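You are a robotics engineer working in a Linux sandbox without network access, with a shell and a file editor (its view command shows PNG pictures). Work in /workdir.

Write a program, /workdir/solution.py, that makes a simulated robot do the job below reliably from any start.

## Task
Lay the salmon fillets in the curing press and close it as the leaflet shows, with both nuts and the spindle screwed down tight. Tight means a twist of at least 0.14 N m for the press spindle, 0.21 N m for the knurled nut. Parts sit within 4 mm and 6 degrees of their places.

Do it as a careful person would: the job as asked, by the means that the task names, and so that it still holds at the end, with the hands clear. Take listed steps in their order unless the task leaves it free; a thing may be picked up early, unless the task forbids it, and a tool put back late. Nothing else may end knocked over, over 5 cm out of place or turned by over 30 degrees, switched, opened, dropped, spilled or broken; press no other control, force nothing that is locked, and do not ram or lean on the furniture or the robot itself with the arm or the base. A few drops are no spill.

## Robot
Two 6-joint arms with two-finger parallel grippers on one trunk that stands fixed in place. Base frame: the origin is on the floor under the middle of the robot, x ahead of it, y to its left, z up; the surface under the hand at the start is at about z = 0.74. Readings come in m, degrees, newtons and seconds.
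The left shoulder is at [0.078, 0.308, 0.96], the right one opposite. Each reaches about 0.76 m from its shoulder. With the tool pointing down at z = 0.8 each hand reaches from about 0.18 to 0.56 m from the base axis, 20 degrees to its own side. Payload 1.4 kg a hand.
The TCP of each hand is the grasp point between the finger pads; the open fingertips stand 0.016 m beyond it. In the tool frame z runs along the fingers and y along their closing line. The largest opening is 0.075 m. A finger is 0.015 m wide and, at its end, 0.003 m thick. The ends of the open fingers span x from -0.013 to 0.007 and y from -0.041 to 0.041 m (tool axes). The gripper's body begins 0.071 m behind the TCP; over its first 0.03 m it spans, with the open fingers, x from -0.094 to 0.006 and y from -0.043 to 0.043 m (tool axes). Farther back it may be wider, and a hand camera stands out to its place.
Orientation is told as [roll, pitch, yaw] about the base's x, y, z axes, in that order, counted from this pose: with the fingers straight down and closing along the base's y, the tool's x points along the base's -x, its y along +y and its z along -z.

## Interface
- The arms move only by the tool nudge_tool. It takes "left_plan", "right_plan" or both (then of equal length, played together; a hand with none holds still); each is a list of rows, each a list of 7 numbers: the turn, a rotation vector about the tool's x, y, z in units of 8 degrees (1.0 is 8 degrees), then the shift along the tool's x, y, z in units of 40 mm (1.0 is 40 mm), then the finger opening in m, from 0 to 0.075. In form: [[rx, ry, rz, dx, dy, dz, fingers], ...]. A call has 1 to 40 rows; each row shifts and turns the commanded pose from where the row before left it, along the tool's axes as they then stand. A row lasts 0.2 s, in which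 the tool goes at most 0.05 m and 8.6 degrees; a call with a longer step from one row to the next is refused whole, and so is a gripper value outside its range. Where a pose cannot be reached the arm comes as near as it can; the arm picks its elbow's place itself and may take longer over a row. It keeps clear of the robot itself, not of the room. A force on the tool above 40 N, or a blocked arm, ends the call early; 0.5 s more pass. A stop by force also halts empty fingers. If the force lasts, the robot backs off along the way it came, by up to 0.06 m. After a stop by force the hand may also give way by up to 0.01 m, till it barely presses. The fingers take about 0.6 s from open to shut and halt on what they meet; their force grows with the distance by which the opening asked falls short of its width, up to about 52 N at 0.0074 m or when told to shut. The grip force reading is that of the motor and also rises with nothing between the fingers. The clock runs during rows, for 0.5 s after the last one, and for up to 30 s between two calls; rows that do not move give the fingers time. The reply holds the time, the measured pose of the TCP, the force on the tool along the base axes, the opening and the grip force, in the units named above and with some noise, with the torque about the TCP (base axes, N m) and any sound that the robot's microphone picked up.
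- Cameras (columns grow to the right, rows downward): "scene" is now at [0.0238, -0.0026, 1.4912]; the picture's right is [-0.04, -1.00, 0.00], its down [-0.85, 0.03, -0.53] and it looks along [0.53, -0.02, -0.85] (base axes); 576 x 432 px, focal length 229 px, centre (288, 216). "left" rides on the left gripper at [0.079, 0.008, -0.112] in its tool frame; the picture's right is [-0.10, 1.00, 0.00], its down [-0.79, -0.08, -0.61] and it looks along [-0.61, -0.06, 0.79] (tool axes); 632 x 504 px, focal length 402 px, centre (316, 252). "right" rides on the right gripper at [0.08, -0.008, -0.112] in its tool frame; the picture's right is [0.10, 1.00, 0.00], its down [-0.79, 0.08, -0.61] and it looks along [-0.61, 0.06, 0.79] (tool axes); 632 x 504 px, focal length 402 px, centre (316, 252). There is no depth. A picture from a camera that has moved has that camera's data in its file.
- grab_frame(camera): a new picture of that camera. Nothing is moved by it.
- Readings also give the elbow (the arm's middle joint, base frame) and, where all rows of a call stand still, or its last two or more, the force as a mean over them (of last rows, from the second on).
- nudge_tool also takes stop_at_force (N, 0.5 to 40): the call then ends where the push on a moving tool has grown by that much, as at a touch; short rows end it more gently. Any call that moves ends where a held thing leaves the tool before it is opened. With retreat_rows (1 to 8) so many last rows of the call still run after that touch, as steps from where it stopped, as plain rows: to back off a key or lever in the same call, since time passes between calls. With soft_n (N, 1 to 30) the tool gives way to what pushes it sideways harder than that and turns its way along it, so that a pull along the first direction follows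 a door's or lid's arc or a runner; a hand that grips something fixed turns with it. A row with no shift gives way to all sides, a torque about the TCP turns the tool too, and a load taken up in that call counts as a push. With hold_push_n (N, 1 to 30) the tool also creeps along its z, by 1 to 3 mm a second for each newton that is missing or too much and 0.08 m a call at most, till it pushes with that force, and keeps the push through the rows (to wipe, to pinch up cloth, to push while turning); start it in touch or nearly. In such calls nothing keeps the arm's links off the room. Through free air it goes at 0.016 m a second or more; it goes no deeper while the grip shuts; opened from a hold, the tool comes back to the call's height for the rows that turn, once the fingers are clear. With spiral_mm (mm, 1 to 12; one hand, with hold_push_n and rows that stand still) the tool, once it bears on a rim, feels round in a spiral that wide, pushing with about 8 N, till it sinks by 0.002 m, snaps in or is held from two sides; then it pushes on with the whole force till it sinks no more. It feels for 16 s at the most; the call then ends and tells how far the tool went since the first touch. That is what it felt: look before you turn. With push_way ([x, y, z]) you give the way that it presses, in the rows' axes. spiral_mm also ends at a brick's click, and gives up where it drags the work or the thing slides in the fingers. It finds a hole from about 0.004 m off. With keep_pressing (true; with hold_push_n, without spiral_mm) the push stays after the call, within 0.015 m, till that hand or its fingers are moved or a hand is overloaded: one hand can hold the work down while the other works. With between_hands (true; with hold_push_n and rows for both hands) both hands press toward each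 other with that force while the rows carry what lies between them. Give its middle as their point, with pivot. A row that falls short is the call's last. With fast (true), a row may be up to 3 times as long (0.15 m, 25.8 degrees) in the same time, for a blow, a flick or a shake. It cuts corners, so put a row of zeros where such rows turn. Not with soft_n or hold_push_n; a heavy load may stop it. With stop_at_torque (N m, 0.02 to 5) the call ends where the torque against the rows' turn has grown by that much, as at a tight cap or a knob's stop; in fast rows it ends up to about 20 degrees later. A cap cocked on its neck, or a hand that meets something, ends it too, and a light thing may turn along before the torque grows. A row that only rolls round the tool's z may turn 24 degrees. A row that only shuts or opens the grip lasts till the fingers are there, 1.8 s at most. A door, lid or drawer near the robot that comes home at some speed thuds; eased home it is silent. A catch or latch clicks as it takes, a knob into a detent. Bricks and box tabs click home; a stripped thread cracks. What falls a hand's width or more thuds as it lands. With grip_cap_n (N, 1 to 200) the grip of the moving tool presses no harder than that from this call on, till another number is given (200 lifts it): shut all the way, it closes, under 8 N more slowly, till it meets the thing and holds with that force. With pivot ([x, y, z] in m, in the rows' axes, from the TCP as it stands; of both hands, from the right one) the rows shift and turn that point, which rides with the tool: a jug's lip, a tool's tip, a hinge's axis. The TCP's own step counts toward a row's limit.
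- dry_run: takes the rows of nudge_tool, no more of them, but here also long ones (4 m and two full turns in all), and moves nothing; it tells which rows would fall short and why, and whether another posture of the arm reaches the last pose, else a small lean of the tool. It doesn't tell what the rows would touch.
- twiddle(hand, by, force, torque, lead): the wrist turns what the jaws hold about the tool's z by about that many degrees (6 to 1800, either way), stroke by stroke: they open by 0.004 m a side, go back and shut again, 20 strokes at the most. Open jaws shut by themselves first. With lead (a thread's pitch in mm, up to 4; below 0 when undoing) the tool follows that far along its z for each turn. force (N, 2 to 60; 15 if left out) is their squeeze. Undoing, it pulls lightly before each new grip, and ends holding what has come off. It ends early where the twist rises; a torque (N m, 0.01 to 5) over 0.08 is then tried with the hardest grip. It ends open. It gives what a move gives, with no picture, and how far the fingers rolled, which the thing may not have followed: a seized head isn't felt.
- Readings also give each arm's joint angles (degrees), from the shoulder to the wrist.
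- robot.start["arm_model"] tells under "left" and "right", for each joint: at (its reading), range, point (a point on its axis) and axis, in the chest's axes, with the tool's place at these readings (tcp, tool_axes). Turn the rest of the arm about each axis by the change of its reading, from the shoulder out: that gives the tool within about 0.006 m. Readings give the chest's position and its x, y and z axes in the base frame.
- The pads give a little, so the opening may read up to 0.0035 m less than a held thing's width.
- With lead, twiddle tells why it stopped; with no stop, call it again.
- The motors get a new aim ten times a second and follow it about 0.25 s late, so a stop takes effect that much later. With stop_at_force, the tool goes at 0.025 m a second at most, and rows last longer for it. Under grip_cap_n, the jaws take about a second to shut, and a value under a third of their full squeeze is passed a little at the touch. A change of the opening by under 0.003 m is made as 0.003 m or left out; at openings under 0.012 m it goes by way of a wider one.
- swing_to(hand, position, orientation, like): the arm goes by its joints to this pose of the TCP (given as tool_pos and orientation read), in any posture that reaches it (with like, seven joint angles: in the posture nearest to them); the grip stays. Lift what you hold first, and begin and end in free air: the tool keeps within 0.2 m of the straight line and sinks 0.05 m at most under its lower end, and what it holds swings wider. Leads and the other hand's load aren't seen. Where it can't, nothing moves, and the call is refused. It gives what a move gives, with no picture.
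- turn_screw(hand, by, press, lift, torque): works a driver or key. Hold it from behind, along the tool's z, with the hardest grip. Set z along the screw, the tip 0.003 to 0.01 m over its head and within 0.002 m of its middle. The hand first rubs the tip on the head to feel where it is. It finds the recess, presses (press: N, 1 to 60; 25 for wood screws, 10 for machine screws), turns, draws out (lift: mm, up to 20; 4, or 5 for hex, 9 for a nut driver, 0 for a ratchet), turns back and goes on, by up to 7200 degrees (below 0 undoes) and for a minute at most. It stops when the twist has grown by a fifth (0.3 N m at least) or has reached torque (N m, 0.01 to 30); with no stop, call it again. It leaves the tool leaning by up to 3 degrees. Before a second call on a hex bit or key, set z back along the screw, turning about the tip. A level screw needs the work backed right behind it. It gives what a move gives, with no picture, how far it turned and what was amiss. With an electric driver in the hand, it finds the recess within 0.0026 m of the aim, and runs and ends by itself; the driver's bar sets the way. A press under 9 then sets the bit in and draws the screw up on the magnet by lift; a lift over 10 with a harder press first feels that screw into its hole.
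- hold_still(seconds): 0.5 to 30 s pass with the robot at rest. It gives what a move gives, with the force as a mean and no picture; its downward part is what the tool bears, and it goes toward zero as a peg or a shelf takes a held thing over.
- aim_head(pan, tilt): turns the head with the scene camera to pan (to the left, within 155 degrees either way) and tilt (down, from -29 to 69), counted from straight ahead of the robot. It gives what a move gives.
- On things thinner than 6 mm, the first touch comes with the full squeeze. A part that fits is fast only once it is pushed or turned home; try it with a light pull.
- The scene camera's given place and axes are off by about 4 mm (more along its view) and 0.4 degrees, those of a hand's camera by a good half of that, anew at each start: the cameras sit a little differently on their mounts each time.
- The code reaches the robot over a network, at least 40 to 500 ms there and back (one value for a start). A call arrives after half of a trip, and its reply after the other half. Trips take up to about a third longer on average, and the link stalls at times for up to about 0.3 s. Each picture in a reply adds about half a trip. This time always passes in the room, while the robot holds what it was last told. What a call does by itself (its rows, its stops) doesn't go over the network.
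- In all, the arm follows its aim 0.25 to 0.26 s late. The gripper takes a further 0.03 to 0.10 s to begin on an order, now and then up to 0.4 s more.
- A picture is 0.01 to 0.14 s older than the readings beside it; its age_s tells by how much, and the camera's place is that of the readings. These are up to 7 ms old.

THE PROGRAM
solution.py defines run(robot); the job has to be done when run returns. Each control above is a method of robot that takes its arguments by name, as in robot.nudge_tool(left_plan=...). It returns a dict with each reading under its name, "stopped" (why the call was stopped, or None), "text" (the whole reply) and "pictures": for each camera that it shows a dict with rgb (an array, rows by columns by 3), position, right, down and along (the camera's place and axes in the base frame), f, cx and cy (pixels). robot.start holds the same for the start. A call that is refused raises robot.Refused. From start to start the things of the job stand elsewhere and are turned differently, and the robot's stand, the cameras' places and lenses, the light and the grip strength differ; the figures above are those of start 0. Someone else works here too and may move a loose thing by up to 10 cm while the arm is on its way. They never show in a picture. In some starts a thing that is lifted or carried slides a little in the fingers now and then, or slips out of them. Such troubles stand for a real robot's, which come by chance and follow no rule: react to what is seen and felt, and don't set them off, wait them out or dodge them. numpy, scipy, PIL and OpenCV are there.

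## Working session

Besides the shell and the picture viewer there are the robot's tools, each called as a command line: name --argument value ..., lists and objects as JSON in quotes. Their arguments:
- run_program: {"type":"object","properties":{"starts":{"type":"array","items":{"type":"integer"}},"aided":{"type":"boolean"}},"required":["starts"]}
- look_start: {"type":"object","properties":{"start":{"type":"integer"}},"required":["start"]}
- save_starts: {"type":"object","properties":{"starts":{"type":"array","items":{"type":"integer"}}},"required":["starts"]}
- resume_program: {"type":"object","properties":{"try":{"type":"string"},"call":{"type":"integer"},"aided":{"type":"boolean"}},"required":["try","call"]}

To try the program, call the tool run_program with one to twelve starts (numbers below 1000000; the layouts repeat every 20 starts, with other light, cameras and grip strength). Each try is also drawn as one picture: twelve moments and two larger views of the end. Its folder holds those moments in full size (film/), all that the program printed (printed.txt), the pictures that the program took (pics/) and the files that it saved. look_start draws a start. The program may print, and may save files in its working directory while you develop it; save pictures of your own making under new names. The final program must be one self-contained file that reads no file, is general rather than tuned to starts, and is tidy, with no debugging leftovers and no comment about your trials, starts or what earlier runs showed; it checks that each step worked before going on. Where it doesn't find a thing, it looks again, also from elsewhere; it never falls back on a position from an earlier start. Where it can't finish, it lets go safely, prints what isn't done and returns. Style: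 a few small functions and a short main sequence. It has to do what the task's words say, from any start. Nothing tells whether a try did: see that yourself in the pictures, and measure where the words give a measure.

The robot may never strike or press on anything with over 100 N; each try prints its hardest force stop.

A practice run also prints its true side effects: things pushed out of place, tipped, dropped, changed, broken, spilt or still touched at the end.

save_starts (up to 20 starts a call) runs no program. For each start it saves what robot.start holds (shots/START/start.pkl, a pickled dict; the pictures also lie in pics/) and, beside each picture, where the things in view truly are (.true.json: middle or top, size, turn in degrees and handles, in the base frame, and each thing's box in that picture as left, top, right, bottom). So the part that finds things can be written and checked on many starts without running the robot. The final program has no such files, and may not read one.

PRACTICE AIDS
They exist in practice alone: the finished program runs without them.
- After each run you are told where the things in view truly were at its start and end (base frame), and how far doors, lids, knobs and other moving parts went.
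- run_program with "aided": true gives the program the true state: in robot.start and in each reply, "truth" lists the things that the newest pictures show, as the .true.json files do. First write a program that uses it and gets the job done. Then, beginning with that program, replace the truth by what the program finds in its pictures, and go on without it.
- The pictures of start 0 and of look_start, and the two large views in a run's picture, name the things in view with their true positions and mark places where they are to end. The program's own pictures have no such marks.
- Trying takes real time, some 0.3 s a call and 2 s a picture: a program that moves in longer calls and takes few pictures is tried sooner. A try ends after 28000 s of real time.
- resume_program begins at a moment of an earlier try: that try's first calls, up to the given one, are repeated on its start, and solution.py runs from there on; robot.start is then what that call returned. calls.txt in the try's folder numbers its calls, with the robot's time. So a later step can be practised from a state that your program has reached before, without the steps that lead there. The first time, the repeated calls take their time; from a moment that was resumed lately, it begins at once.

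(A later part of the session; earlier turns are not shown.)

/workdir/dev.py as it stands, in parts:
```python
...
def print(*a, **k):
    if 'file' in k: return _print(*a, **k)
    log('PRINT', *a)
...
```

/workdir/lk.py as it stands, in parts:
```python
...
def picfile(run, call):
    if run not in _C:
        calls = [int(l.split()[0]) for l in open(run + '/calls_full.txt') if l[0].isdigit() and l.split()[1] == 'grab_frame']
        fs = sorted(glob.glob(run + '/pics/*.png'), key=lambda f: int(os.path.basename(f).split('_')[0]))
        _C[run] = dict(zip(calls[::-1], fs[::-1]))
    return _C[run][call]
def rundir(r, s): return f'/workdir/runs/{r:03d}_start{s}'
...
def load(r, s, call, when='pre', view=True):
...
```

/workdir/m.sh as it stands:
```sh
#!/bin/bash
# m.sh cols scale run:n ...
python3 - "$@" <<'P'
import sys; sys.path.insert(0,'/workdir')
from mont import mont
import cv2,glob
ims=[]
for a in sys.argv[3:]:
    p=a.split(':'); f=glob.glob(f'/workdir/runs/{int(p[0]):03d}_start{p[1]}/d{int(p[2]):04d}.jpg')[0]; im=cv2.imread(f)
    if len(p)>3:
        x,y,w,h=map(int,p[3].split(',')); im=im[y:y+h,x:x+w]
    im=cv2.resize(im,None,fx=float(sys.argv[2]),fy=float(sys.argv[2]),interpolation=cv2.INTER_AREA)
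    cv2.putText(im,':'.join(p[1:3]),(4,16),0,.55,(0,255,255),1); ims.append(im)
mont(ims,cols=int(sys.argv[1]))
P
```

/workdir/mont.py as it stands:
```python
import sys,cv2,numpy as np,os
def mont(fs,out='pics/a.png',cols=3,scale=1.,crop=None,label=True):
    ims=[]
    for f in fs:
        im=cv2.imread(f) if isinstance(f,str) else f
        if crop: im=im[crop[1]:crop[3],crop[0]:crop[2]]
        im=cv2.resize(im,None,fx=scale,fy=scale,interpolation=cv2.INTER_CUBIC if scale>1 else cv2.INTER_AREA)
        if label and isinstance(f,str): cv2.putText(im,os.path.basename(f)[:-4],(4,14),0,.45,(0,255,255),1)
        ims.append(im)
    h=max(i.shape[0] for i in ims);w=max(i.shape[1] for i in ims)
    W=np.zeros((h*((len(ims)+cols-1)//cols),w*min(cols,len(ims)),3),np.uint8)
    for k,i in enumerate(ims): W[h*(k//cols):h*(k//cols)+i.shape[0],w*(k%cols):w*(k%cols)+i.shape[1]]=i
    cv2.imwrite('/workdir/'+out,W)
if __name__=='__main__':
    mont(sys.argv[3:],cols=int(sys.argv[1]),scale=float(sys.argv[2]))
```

```bash
cd /workdir && ./m.sh 3 0.5 24:3:1177 24:3:1178 24:3:1185 24:3:1189 24:3:1198 24:3:1207; cat lib.py; python3 -c "
import json
for x in json.load(open('shots/3/pics/000_scene.true.json'))['things']: print(x)" | cut -c1-260
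```

```text
import os,sys,pickle,json,glob,time
for f in sorted(glob.glob('/workdir/src/*.py')): exec(compile(open(f).read(),f,'exec'))
np.set_printoptions(precision=3,suppress=True,linewidth=170)
from mont import mont
import base as B_
def pics(run):
    L=[e for e in pickle.load(open(f'{run}/log.pkl','rb')) if e['kind']=='pic']
    for e in L: e['cam']['rgb']=cv2.imread(f"{run}/{e['file']}")[...,::-1].copy()
    return L
def truth(L):
    out=[]
    for e in L:
        for t in (e.get('truth') or []):
            if not any(o['name']==t['name'] and np.allclose(o['centre'],t['centre'],atol=.003) for o in out): out.append(t)
    return out
def top(view,z=.748,res=.002,x=(.25,.95),y=(-.65,.65)):
    Y,X=np.meshgrid(np.arange(y[1],y[0],-res),np.arange(x[1],x[0],-res))
    u=view.pixels(apply(inv(view.owner.camera),np.dstack([X,Y,0*X+z]))).astype(np.float32)
    return cv2.remap(view.rgb[...,::-1],u[...,0],u[...,1],cv2.INTER_CUBIC)
def overlay(view,things,S=1,col=(0,255,0),im=None,only=None):
    if im is None: im=cv2.resize(view.rgb[...,::-1],None,fx=S,fy=S,interpolation=cv2.INTER_CUBIC)
    for t in only or things:
        P,D=view.outline(t,things)
        for u in view.pixels(apply(inv(view.owner.camera)@t.pose,P)):
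            x,y=np.round((u+.5)*S-.5).astype(int)
            if 0<=y<im.shape[0] and 0<=x<im.shape[1]: im[y,x]=col
    return im
STARTS=(0,1,2,5,6,9,12,13,14,17)
KINDS={k.name:k for k in list(globals().values()) if isinstance(k,Kind)}
def true_place(t):
    k=KINDS[t['name']]; yaw=t['yaw']+(90 if k in (FILLET,SACHET) else 0)
    if k is SPINDLE: return None
    return shift(*t['centre'][:2],t['centre'][2]-t['size'][2]/2)@spin('z',yaw)
import copyreg
def kind_named(n): return KINDS[n]
copyreg.pickle(Kind,lambda k:(kind_named,(k.name,)))
{'name': 'press base', 'centre': [0.517, 0.053, 0.822], 'size': [0.28, 0.15, 0.164], 'yaw': -79.0, 'tilt': 0, 'foot_top_z': [0.74, 0.904], 'box': [227, 192, 319, 256]}
{'name': 'curing dish', 'centre': [0.435, 0.352, 0.758], 'size': [0.184, 0.118, 0.036], 'yaw': -92.0, 'tilt': 0, 'foot_top_z': [0.74, 0.776], 'box': [139, 230, 209, 269]}
{'name': 'drain rack', 'centre': [0.568, 0.343, 0.769], 'size': [0.172, 0.106, 0.058], 'yaw': -90.0, 'tilt': 0, 'foot_top_z': [0.74, 0.798], 'box': [157, 204, 217, 230]}
{'name': 'salmon fillet', 'centre': [0.743, -0.125, 0.753], 'size': [0.049, 0.096, 0.026], 'yaw': 132.0, 'tilt': 0, 'foot_top_z': [0.74, 0.766], 'box': [309, 168, 334, 190]}
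{'name': 'lemon slice', 'centre': [0.458, -0.331, 0.753], 'size': [0.042, 0.041, 0.01], 'yaw': 6.0, 'tilt': 0, 'foot_top_z': [0.748, 0.758], 'box': [385, 237, 399, 250]}
{'name': 'cucumber slice', 'centre': [0.469, -0.446, 0.745], 'size': [0.042, 0.041, 0.01], 'yaw': -91.0, 'tilt': 0, 'foot_top_z': [0.74, 0.75], 'box': [419, 236, 433, 248]}
{'name': 'salmon fillet', 'centre': [0.403, -0.2, 0.761], 'size': [0.049, 0.096, 0.026], 'yaw': 73.0, 'tilt': 0, 'foot_top_z': [0.748, 0.774], 'box': [343, 242, 364, 275]}
{'name': 'lemon slice', 'centre': [0.384, -0.429, 0.745], 'size': [0.042, 0.041, 0.01], 'yaw': 82.0, 'tilt': 0, 'foot_top_z': [0.74, 0.75], 'box': [421, 259, 437, 273]}
{'name': 'cucumber slice', 'centre': [0.553, -0.355, 0.745], 'size': [0.042, 0.041, 0.01], 'yaw': -49.0, 'tilt': 0, 'foot_top_z': [0.74, 0.75], 'box': [385, 215, 399, 226]}
{'name': 'juniper sachet', 'centre': [0.353, 0.006, 0.749], 'size': [0.022, 0.07, 0.018], 'yaw': -57.0, 'tilt': 0, 'foot_top_z': [0.74, 0.758], 'box': [278, 264, 295, 286]}
{'name': 'press plate', 'centre': [0.579, -0.201, 0.753], 'size': [0.156, 0.104, 0.026], 'yaw': -87.0, 'tilt': 0, 'foot_top_z': [0.74, 0.766], 'box': [322, 202, 371, 228]}
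{'name': 'thrust cap', 'centre': [0.766, -0.368, 0.748], 'size': [0.037, 0.037, 0.016], 'yaw': 156.0, 'tilt': 0, 'foot_top_z': [0.74, 0.756], 'box': [378, 171, 389, 180]}
{'name': 'press beam', 'centre': [0.652, 0.04, 0.75], 'size': [0.272, 0.038, 0.02], 'yaw': -90.0, 'tilt': 0, 'foot_top_z': [0.74, 0.76], 'box': [239, 192, 315, 203]}
{'name': 'collar', 'centre': [0.664, 0.408, 0.744], 'size': [0.028, 0.028, 0.009], 'yaw': -109.0, 'tilt': 0, 'foot_top_z': [0.74, 0.749], 'box': [173, 192, 182, 199]}
{'name': 'collar', 'centre': [0.666, 0.223, 0.744], 'size': [0.028, 0.028, 0.009], 'yaw': -115.0, 'tilt': 0, 'foot_top_z': [0.74, 0.749], 'box': [224, 192, 232, 199]}
{'name': 'press spindle', 'centre': [0.615, -0.434, 0.756], 'size': [0.048, 0.047, 0.075], 'yaw': 0.0, 'tilt': 74, 'foot_top_z': [0.723, 0.789], 'box': [400, 196, 425, 209]}
```

View /workdir/pics/a.png

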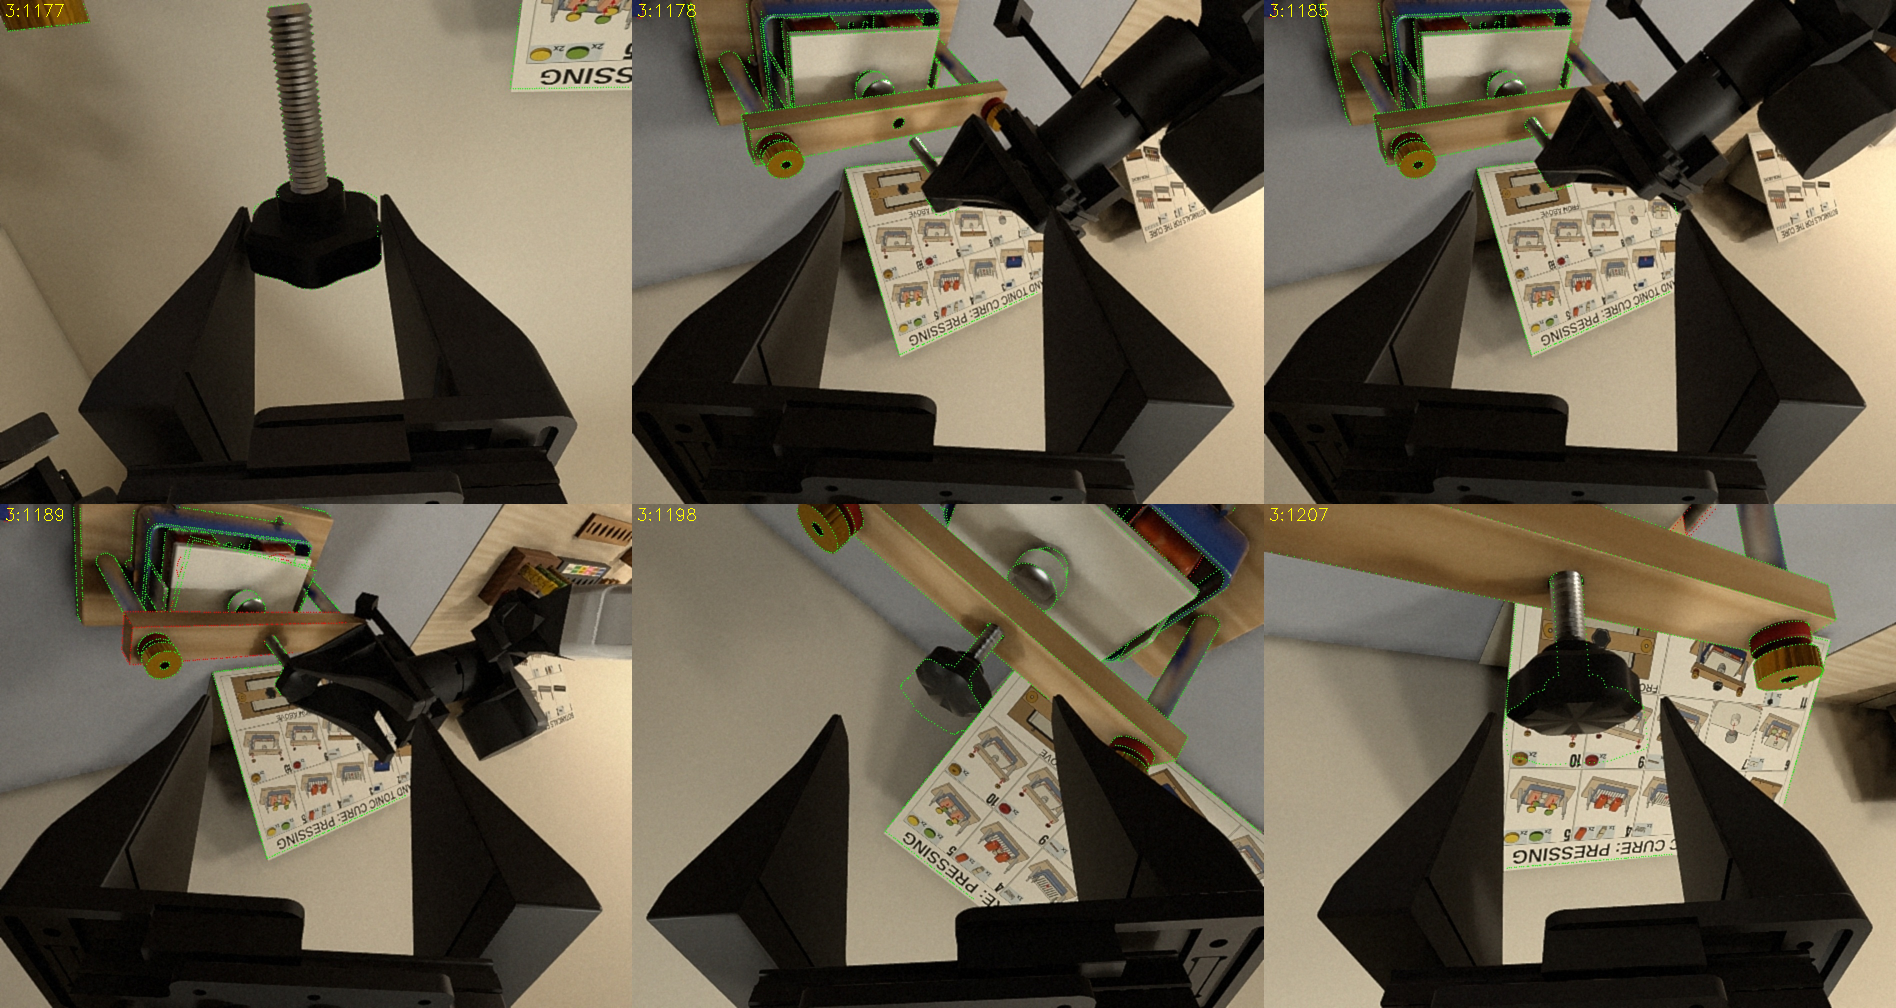

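```bash
cd /workdir && cat > t31.py <<'E'
from lk import *
ims=[]
run=rundir(24,3)
for call,box in ((1177,(220,150,180,150)),(1207,(220,90,180,150)),(1233,(220,90,180,150)),(1278,(220,90,180,150)),(1198,(220,100,180,150)),(1158,None),(1129,None),(1162,None)):
    im=cv2.imread(picfile(run,call))
    if box is None: ims.append(cv2.resize(im,(540,450))); continue
    x,y,w,h=box
    im=cv2.resize(im[y:y+h,x:x+w],None,fx=3,fy=3,interpolation=cv2.INTER_CUBIC)
    ims.append((255*(im/255.)**.5).astype(np.uint8))
mont(ims,cols=4)
E
python3 t31.py; ls runs/024_start3/rec | wc -l
```

```text
59
```

View /workdir/pics/a.png

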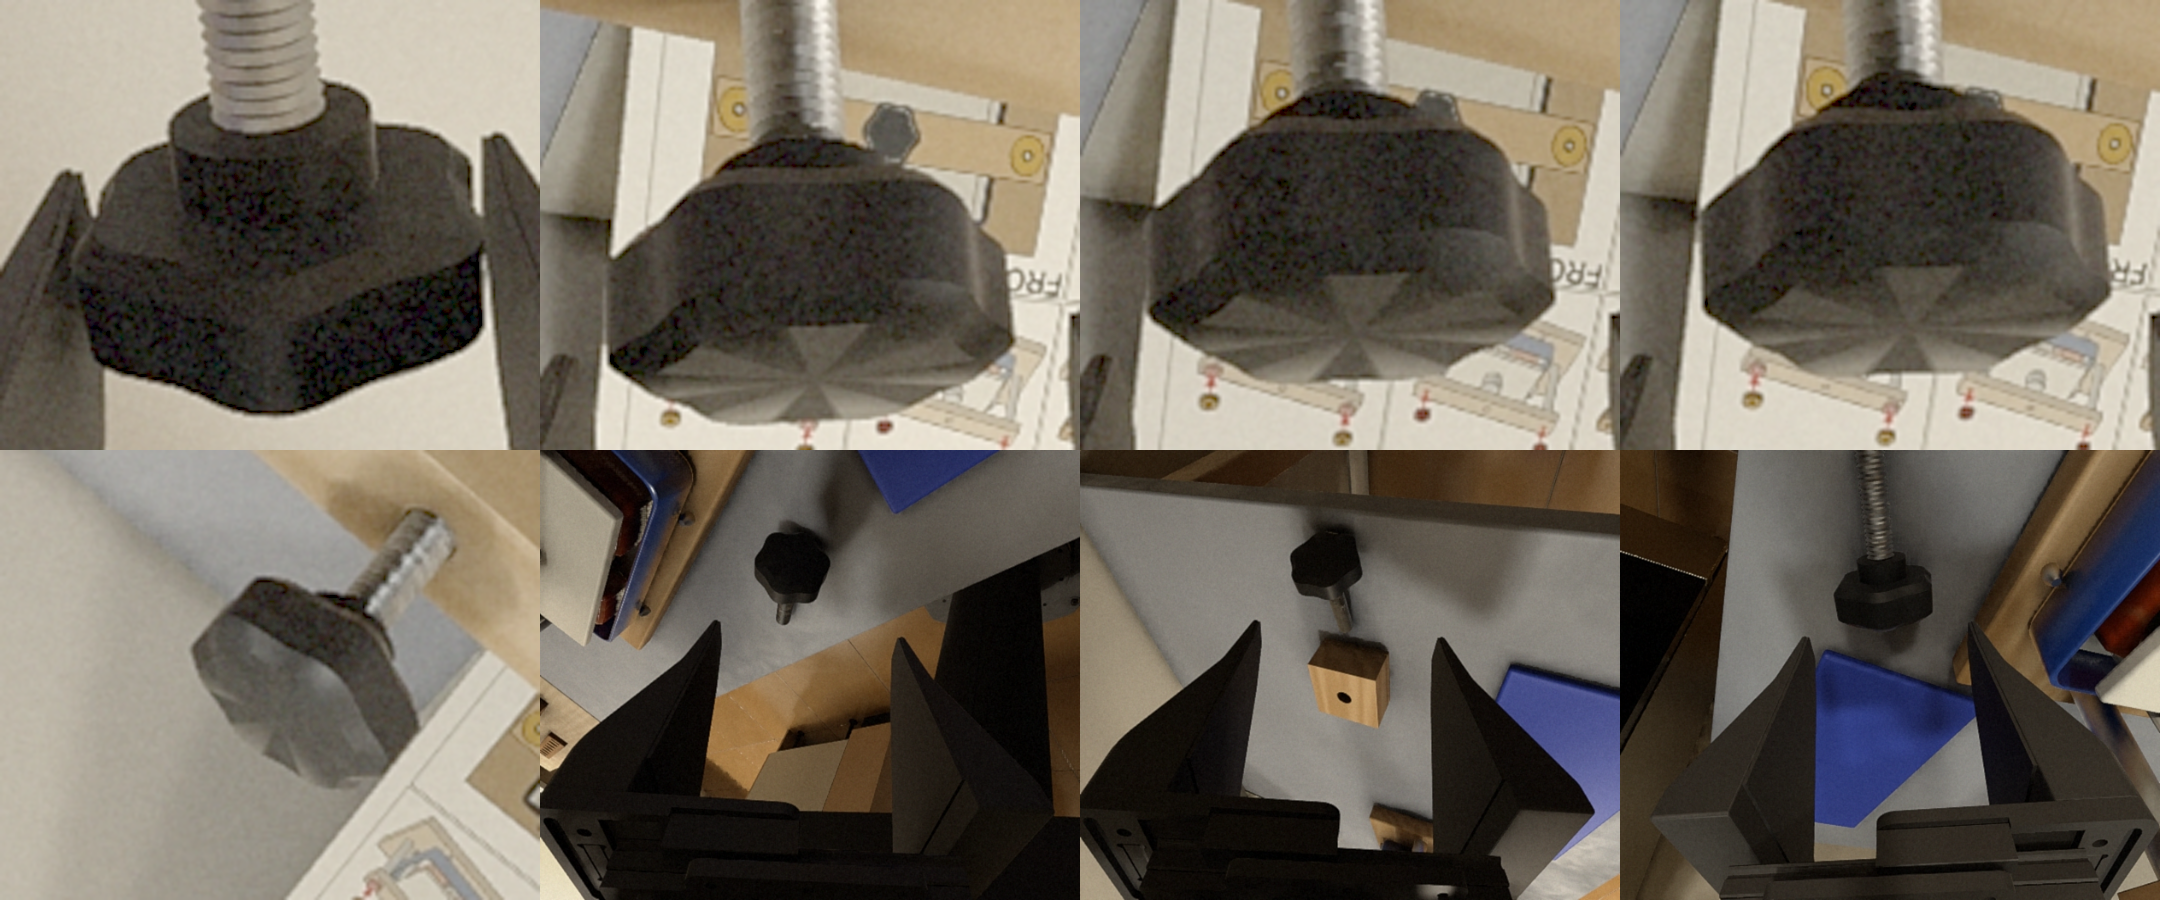

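```bash
cd /workdir && for s in 0 5; do echo == $s; awk '/SNAP 8/{c++} c>=2' runs/024_start$s/log.txt | grep -vE "trim" | cut -c1-150 | grep -E "swing|SWEEP|SNAP|!|BASE|look" | sed -e 's/look . [0-9.]*s w[0-9.]* nut//' -e 's/tilt.*off/off/' -e 's/turn.*//' | tail -62; done; cat runs/024_start0/printed.txt | tail -20
```

```text
== 0
[718 1252.2] swing 20 -140 at [-2.8 -0.5 -2.2] az 0.7 F [-4.8 -6.8 -4.6] Mz 0.117 (0.06) w27.3 
[722 1260.0]  0.95  off [ 0.3 -0.1 -1.5] 
[724 1268.7] swing 20 -140 at [-2.1 -0.3 -0.7] az 0.5 F [-5.5 -3.8  1.4] Mz 0.113 (0.07) w29.1 
[728 1276.5]  0.95  off [ 0.3 -0.1 -2.1] 
[730 1285.2] swing 20 -140 at [-2.6 -0.2  0.3] az 0.9 F [-5.6 -5.5 -2.8] Mz 0.154 (0.10) w27.3 
[734 1293.0]  0.94  off [ 0.3 -0.1 -2.6] 
[736 1301.8] swing 20 -140 at [-1.6 -0.2  0.7] az 0.9 F [-4.9 -4.7 -0.2] Mz 0.141 (0.10) w29.1 
[740 1309.6]  0.92  off [ 0.3 -0.1 -3.1] 
[742 1318.5] swing 20 -140 at [-1.3 -0.2  0.5] az 0.9 F [-6.  -4.9  0. ] Mz 0.145 (0.10) w27.2 
[746 1326.3]  0.96  off [ 0.3 -0.1 -3.6] 
[748 1335.1] swing 20 -140 at [-2.5 -0.2 -0.9] az 0.8 F [-5.9 -5.   0.3] Mz 0.142 (0.09) w29.1 
[752 1342.8]  0.98  off [ 0.3 -0.1 -4.2] 
[754 1351.8] swing 20 -140 at [-1.  -0.1  1. ] az 0.9 F [-4.8 -4.4  0.3] Mz 0.106 (0.07) w27.0 
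[758 1359.6]  0.97  off [ 0.3 -0.1 -4.7] 
[760 1368.5] swing 20 -140 at [-2.2  0.   0.8] az 1.1 F [-5.6 -5.5 -2.3] Mz 0.112 (0.06) w29.1 
[764 1376.4]  1.00  off [ 0.3 -0.1 -5.3] 
[767 1383.1] swing 20 -33 at [-0.3  0.1 -0.1] az 0.9 F [ 5.9  2.1 -0.3] Mz 0.137 (0.12) w27.4 
[768 1386.2] swing -33 -87 at [-1.1  0.4 -0.9] az 0.9 F [-4.9 -2.5  0.7] Mz 0.135 (0.12) w27.4 
[769 1389.1] swing -87 -140 at [-3.1  0.2 -0.8] az 1.0 F [-6.  -5.5 -1.4] Mz 0.140 (0.08) w27.3 
[773 1396.9]  0.98  off [ 0.3 -0.1 -5.9] 
[776 1403.7] swing 20 -33 at [0.1 0.4 0.6] az 0.8 F [4.5 2.5 1.9] Mz 0.138 (0.13) w29.1 
[777 1406.8] swing -33 -87 at [-0.9  0.5  0.1] az 1.0 F [-5.1 -3.8 -0.7] Mz 0.102 (0.08) w29.1 
[778 1409.6] swing -87 -140 at [-2.2  0.  -0.1] az 1.0 F [-4.4 -3.1 -1.7] Mz 0.085 (0.05) w29.1 
[782 1417.5]  0.97  off [ 0.3 -0.1 -6.4] 
[785 1424.2] swing 20 -33 at [-1.1  0.  -0.9] az 1.0 F [5.9 3.2 0.6] Mz 0.096 (0.08) w27.4 
[786 1427.3] swing -33 -87 at [-1.7  1.  -1.9] az 1.3 F [-4.7 -4.   0.1] Mz 0.159 (0.13) w27.3 
[787 1430.4] swing -87 -140 at [-2.1  0.2 -1. ] az 1.3 F [-6.3 -6.5 -0.2] Mz 0.358 (0.30) w29.1 
[791 1438.2]  0.97  off [ 0.3 -0.1 -6.7] 
[794 1445.4] swing 20 -33 at [ 4.5 -0.3 -0.6] az 3.1 F [5.8 2.5 0.8] Mz 0.623 (0.62) w27.3 
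[798 1450.6]  0.99  off [ 0.2 -0.1 -6.8] 
[800 1455.8] swing 20 -33 at [ 4.2 -0.5  0.4] az 3.0 F [7.1 2.4 1.1] Mz 0.556 (0.55) w27.2 
[804 1461.0]  0.96  off [ 0.2 -0.1 -6.8] 
[806 1464.8] SNAP tight
[806 1464.8] SWEEP left 0 -210 tilt 10
[809 1474.5]  0.96  off [ 0.6  0.8 -1.3] 
[812 1478.7]  0.97  off [ 0.6  0.8 -1.1] 
[816 1483.4]  0.95  off [ 0.5  0.8 -0.4] 
[820 1496.8] swing 0 -210 at [-0.9 -2.1 -1.2] az -0.0 F [-8.6  3.8 -0.8] Mz 0.098 (0.07) w29.1 
[824 1505.8]  0.94  off [ 0.4  0.8 -1.1] 
[826 1516.3] swing 0 -210 at [-1.  -1.7  1.1] az 0.3 F [-5.   1.3  0.2] Mz 0.076 (0.06) w27.3 
[830 1525.3]  0.96  off [ 0.3  0.8 -1.8] 
[833 1537.2] swing 0 -210 at [ 0.7 -1.7 -2.7] az 0.3 F [ 2.6 -0.5 -2. ] Mz 0.086 (0.09) w29.0 
[837 1546.2]  0.95  off [ 0.2  0.8 -2.5] 
[840 1558.2] swing 0 -210 at [-0.1 -1.7 -2.1] az 0.2 F [-7.   2.3 -0.6] Mz 0.085 (0.07) w28.5 
[844 1567.2]  0.94  off [ 0.2  0.8 -3.2] 
[846 1577.7] swing 0 -210 at [-0.7 -1.1 -0.3] az 0.3 F [ 6.8 -3.   4.3] Mz 0.072 (0.09) w27.4 
[850 1586.8]  0.96  off [ 0.2  0.8 -4. ] 
[852 1597.1] swing 0 -210 at [-0.8 -1.8 -0.3] az 0.3 F [-1.   0.4 -0.6] Mz 0.063 (0.06) w29.0 
[856 1606.1]  0.94  off [ 0.1  0.8 -4.6] 
[859 1617.8] swing 0 -210 at [-0.7 -2.  -1.9] az 0.3 F [-7.8  2.9  0.1] Mz 0.103 (0.08) w27.3 
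[863 1626.8]  0.96  off [ 0.1  0.8 -5.3] 
[866 1633.8] swing 0 -70 at [-0.9 -0.6  0.8] az 0.0 F [-6.   1.6 -1.5] Mz 0.068 (0.08) w28.9 
[867 1637.3] swing -70 -140 at [-0.4 -1.   0. ] az 0.0 F [-7.9  1.7 -0.6] Mz 0.075 (0.07) w28.9 
[868 1640.8] swing -140 -210 at [ 0.4 -1.4 -0.2] az 0.1 F [-2.7  0.8 -0.5] Mz 0.085 (0.08) w28.9 
[872 1649.8]  0.97  off [ 0.1  0.8 -6. ] 
[874 1655.4] swing 0 -70 at [-0.6 -1.2  1.1] az 2.1 F [-1.2 -0.4 -3.1] Mz 0.429 (0.43) w27.3 
[878 1660.8]  0.94  off [ 0.1  0.8 -6.2] 
[881 1667.7]    ! nudge_tool stopped in row 14 (left hand): the held thing left the tool; the commanded pose is now the measured one
    swing(arm, axis, grip.tool, a, b, True)
  File "solution.py", line 1938, in swing
    _swing(arm, axis, tool, start, end, touch)
  File "solution.py", line 1637, in swing
== 5
[803 1388.5] swing -60 -190 at [-7.1  1.4 -4.4] az 1.4 F [-8.   3.7 -0.2] Mz 0.213 (0.11) w27.2 
[807 1395.4]  0.98 err[-0. -1.  0.] off [-1.3  0.5 -2.9] 
[811 1406.0] swing -60 -190 at [-4.2  1.  -0.9] az 1.1 F [-7.7  5.2 -0.3] Mz 0.172 (0.09) w29.1 
[815 1412.9]  0.99 err[-0. -1.  1.] off [-1.3  0.5 -3.5] 
[819 1424.0] swing -60 -190 at [-1.3  0.5 -1.2] az 0.7 F [-7.6  2.7 -0.5] Mz 0.114 (0.06) w27.4 
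[823 1430.9]  0.99 err[-0. -1.  0.] off [-1.3  0.5 -3.8] 
[825 1438.7] swing -60 -190 at [-4.1  0.9 -0.5] az 1.0 F [-8.   4.3  0.5] Mz 0.131 (0.05) w27.2 
[829 1445.6]  1.00 err[-0. -1.  1.] off [-1.3  0.5 -4.2] 
[832 1454.7] swing -60 -190 at [-5.   0.8 -2.1] az 1.0 F [-6.6  5.  -1.4] Mz 0.157 (0.08) w28.1 
[836 1461.6]  0.98 err[-0. -1.  0.] off [-1.3  0.5 -4.9] 
[839 1470.9] swing -60 -190 at [-4.1  0.3 -1.6] az 1.0 F [-7.3  3.9 -0.2] Mz 0.172 (0.10) w29.1 
[843 1477.8]  0.99 err[-0. -1.  1.] off [-1.2  0.5 -5.4] 
[847 1486.0] swing -60 -103 at [-1.5  1.6 -3.7] az 0.4 F [ 5.5 -5.1  0.5] Mz 0.135 (0.12) w29.3 
[848 1488.7] swing -103 -147 at [-3.3  1.8 -4.4] az 0.9 F [ 2.7 -1.2  0.9] Mz 0.073 (0.09) w29.3 
[849 1491.3] swing -147 -190 at [-5.   0.8 -4.6] az 0.7 F [-7.9  2.9 -1.2] Mz 0.184 (0.10) w29.1 
[853 1498.2]  1.00 err[-0. -1.  0.] off [-1.2  0.5 -5.9] 
[858 1507.4] swing -60 -103 at [-2.7  2.  -4.4] az 0.8 F [ 3.4 -3.4  2.4] Mz 0.122 (0.11) w27.2 
[859 1510.0] swing -103 -147 at [-3.6  0.4 -5.4] az 0.5 F [-6.2  3.5 -0.7] Mz 0.130 (0.10) w27.2 
[860 1512.7] swing -147 -190 at [-5.2  0.3 -5.3] az 1.0 F [-7.3  2.   0.8] Mz 0.127 (0.05) w27.2 
[864 1519.5]  0.99 err[-1. -1. -0.] off [-1.1  0.6 -6.3] 
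[867 1524.7]    BASE MOVED nudge_tool (0.479, 0.121, 0.822, -89.0)
[868 1527.3] swing -60 -103 at [-0.9  1.7 -2.7] az 0.4 F [-2.9  2.2 -0.7] Mz 0.086 (0.09) w27.7 
[869 1529.9] swing -103 -147 at [-2.4  1.4 -3.3] az 0.7 F [-4.5  2.4 -0.9] Mz 0.164 (0.14) w27.6 
[870 1532.6] swing -147 -190 at [-4.6  1.1 -3.2] az 0.9 F [-7.7  2.2  0.7] Mz 0.177 (0.10) w27.4 
[874 1539.4]  0.99 err[-2. -1.  0.] off [-1.1  0.6 -6.8] 
[876 1544.3] swing -60 -103 at [0.9 1.2 0.9] az 0.4 F [ 4.5 -3.9  2. ] Mz 0.107 (0.10) w27.7 
[877 1547.4] swing -103 -147 at [0.3 1.4 0.2] az 1.5 F [ 0.2 -0.3  0.8] Mz 0.290 (0.29) w29.1 
[878 1550.5] swing -147 -190 at [-0.3  1.2  0.3] az 1.4 F [ 1.1 -1.9 -0.5] Mz 0.320 (0.33) w28.7 
[882 1557.6]  0.98 err[-2. -1.  0.] off [-1.1  0.6 -6.9] 
[885 1563.9] swing -60 -103 at [ 6.  -0.7  0.1] az 2.4 F [ 7.  -4.8 -2.8] Mz 0.523 (0.52) w28.7 
[889 1568.6]  0.98 err[ 0. -1.  0.] off [-1.   0.6 -6.9] 
[892 1575.2]    BASE MOVED nudge_tool (0.478, 0.121, 0.822, -90.0)
[892 1575.2] swing -60 -103 at [ 5.5 -0.4  0. ] az 2.2 F [ 6.8 -7.3 -0.1] Mz 0.553 (0.55) w28.7 
[896 1580.0]  0.99 err[-2. -1.  0.] off [-1.   0.7 -7. ] 
[898 1583.7] SNAP tight
[898 1583.7] SWEEP left 20 -210 tilt 10
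[900 1587.8]  0.99 err[ 1. -1.  0.] off [-0.9  0.  -0.7] 
[903 1591.8]  0.97 err[ 1. -1.  0.] off [-0.8  0.  -0.7] 
[904 1591.8]  0.98 err[ 1. -1.  0.] off [-0.8  0.  -0.6] 
[907 1604.0] swing 20 -210 at [-0.4 -0.7 -0.6] az 0.2 F [ 1.4 -1.1 -0.2] Mz 0.116 (0.12) w28.9 
[911 1613.3]  0.98 err[ 1. -1.  1.] off [-0.8  0.  -1.2] 
[914 1625.2] swing 20 -210 at [-0.9 -0.8  0.6] az 0.4 F [-2.9  0.3 -0.4] Mz 0.078 (0.07) w28.3 
[918 1634.3]  1.00 err[ 1. -1.  1.] off [-0.8  0.  -2. ] 
[923 1648.8] swing 20 -210 at [-0.5 -0.4  1. ] az 0.4 F [ 1.9  0.1 -0.1] Mz 0.036 (0.04) w27.4 
[927 1658.1]  1.00 err[ 1. -1.  1.] off [-0.8  0.  -2.7] 
[930 1669.8] swing 20 -210 at [-0.5 -0.7  0.3] az 0.3 F [ 2.4 -0.5  0.5] Mz 0.044 (0.05) w27.4 
[934 1679.1]  0.99 err[ 1. -1.  0.] off [-0.8  0.  -3.6] 
[937 1691.0] swing 20 -210 at [-0.9 -0.9  0.3] az 0.3 F [-8.1  1.2 -0.4] Mz 0.053 (0.03) w27.4 
[941 1700.2]  0.98 err[ 1. -1.  1.] off [-0.8  0.  -4.3] 
[944 1712.3] swing 20 -210 at [-0.4 -1.2  2.1] az 0.4 F [-6.2  1.3  0.4] Mz 0.116 (0.10) w27.4 
[948 1721.6]  0.97 err[ 1. -1.  1.] off [-0.8  0.  -5. ] 
[950 1727.6] swing 20 -57 at [ 0.8 -0.5  1.7] az 0.4 F [ 6.  -1.6  1.9] Mz 0.076 (0.07) w27.4 
[951 1731.2] swing -57 -133 at [ 0.6 -0.5  0.7] az 0.3 F [-2.3  0.7  2.9] Mz 0.110 (0.11) w27.4 
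[952 1734.9] swing -133 -210 at [-0.6 -1.   0.6] az 0.4 F [-2.8  1.6  0.1] Mz 0.068 (0.06) w27.4 
[956 1744.4]  0.99 err[ 1. -1.  1.] off [-0.8  0.  -5.8] 
[958 1750.2] swing 20 -57 at [ 0.  -0.2  1.6] az 0.3 F [-2.  -0.7  0.7] Mz 0.059 (0.06) w27.4 
[959 1753.9] swing -57 -133 at [ 0.2 -0.4 -0.4] az 1.0 F [ 4.7 -1.2  5.5] Mz 0.178 (0.18) w28.9 
[960 1757.8]    ! nudge_tool stopped in row 14 (left hand): the held thing left the tool; the commanded pose is now the measured one
    swing(arm, axis, grip.tool, a, b, True)
  File "solution.py", line 1938, in swing
    _swing(arm, axis, tool, start, end, touch)
  File "solution.py", line 1637, in swing
<run_path>.Trouble: the left arm was stopped: stopped in row 14 (left hand): the held thing left the tool; the commanded pose is now the measured one
```

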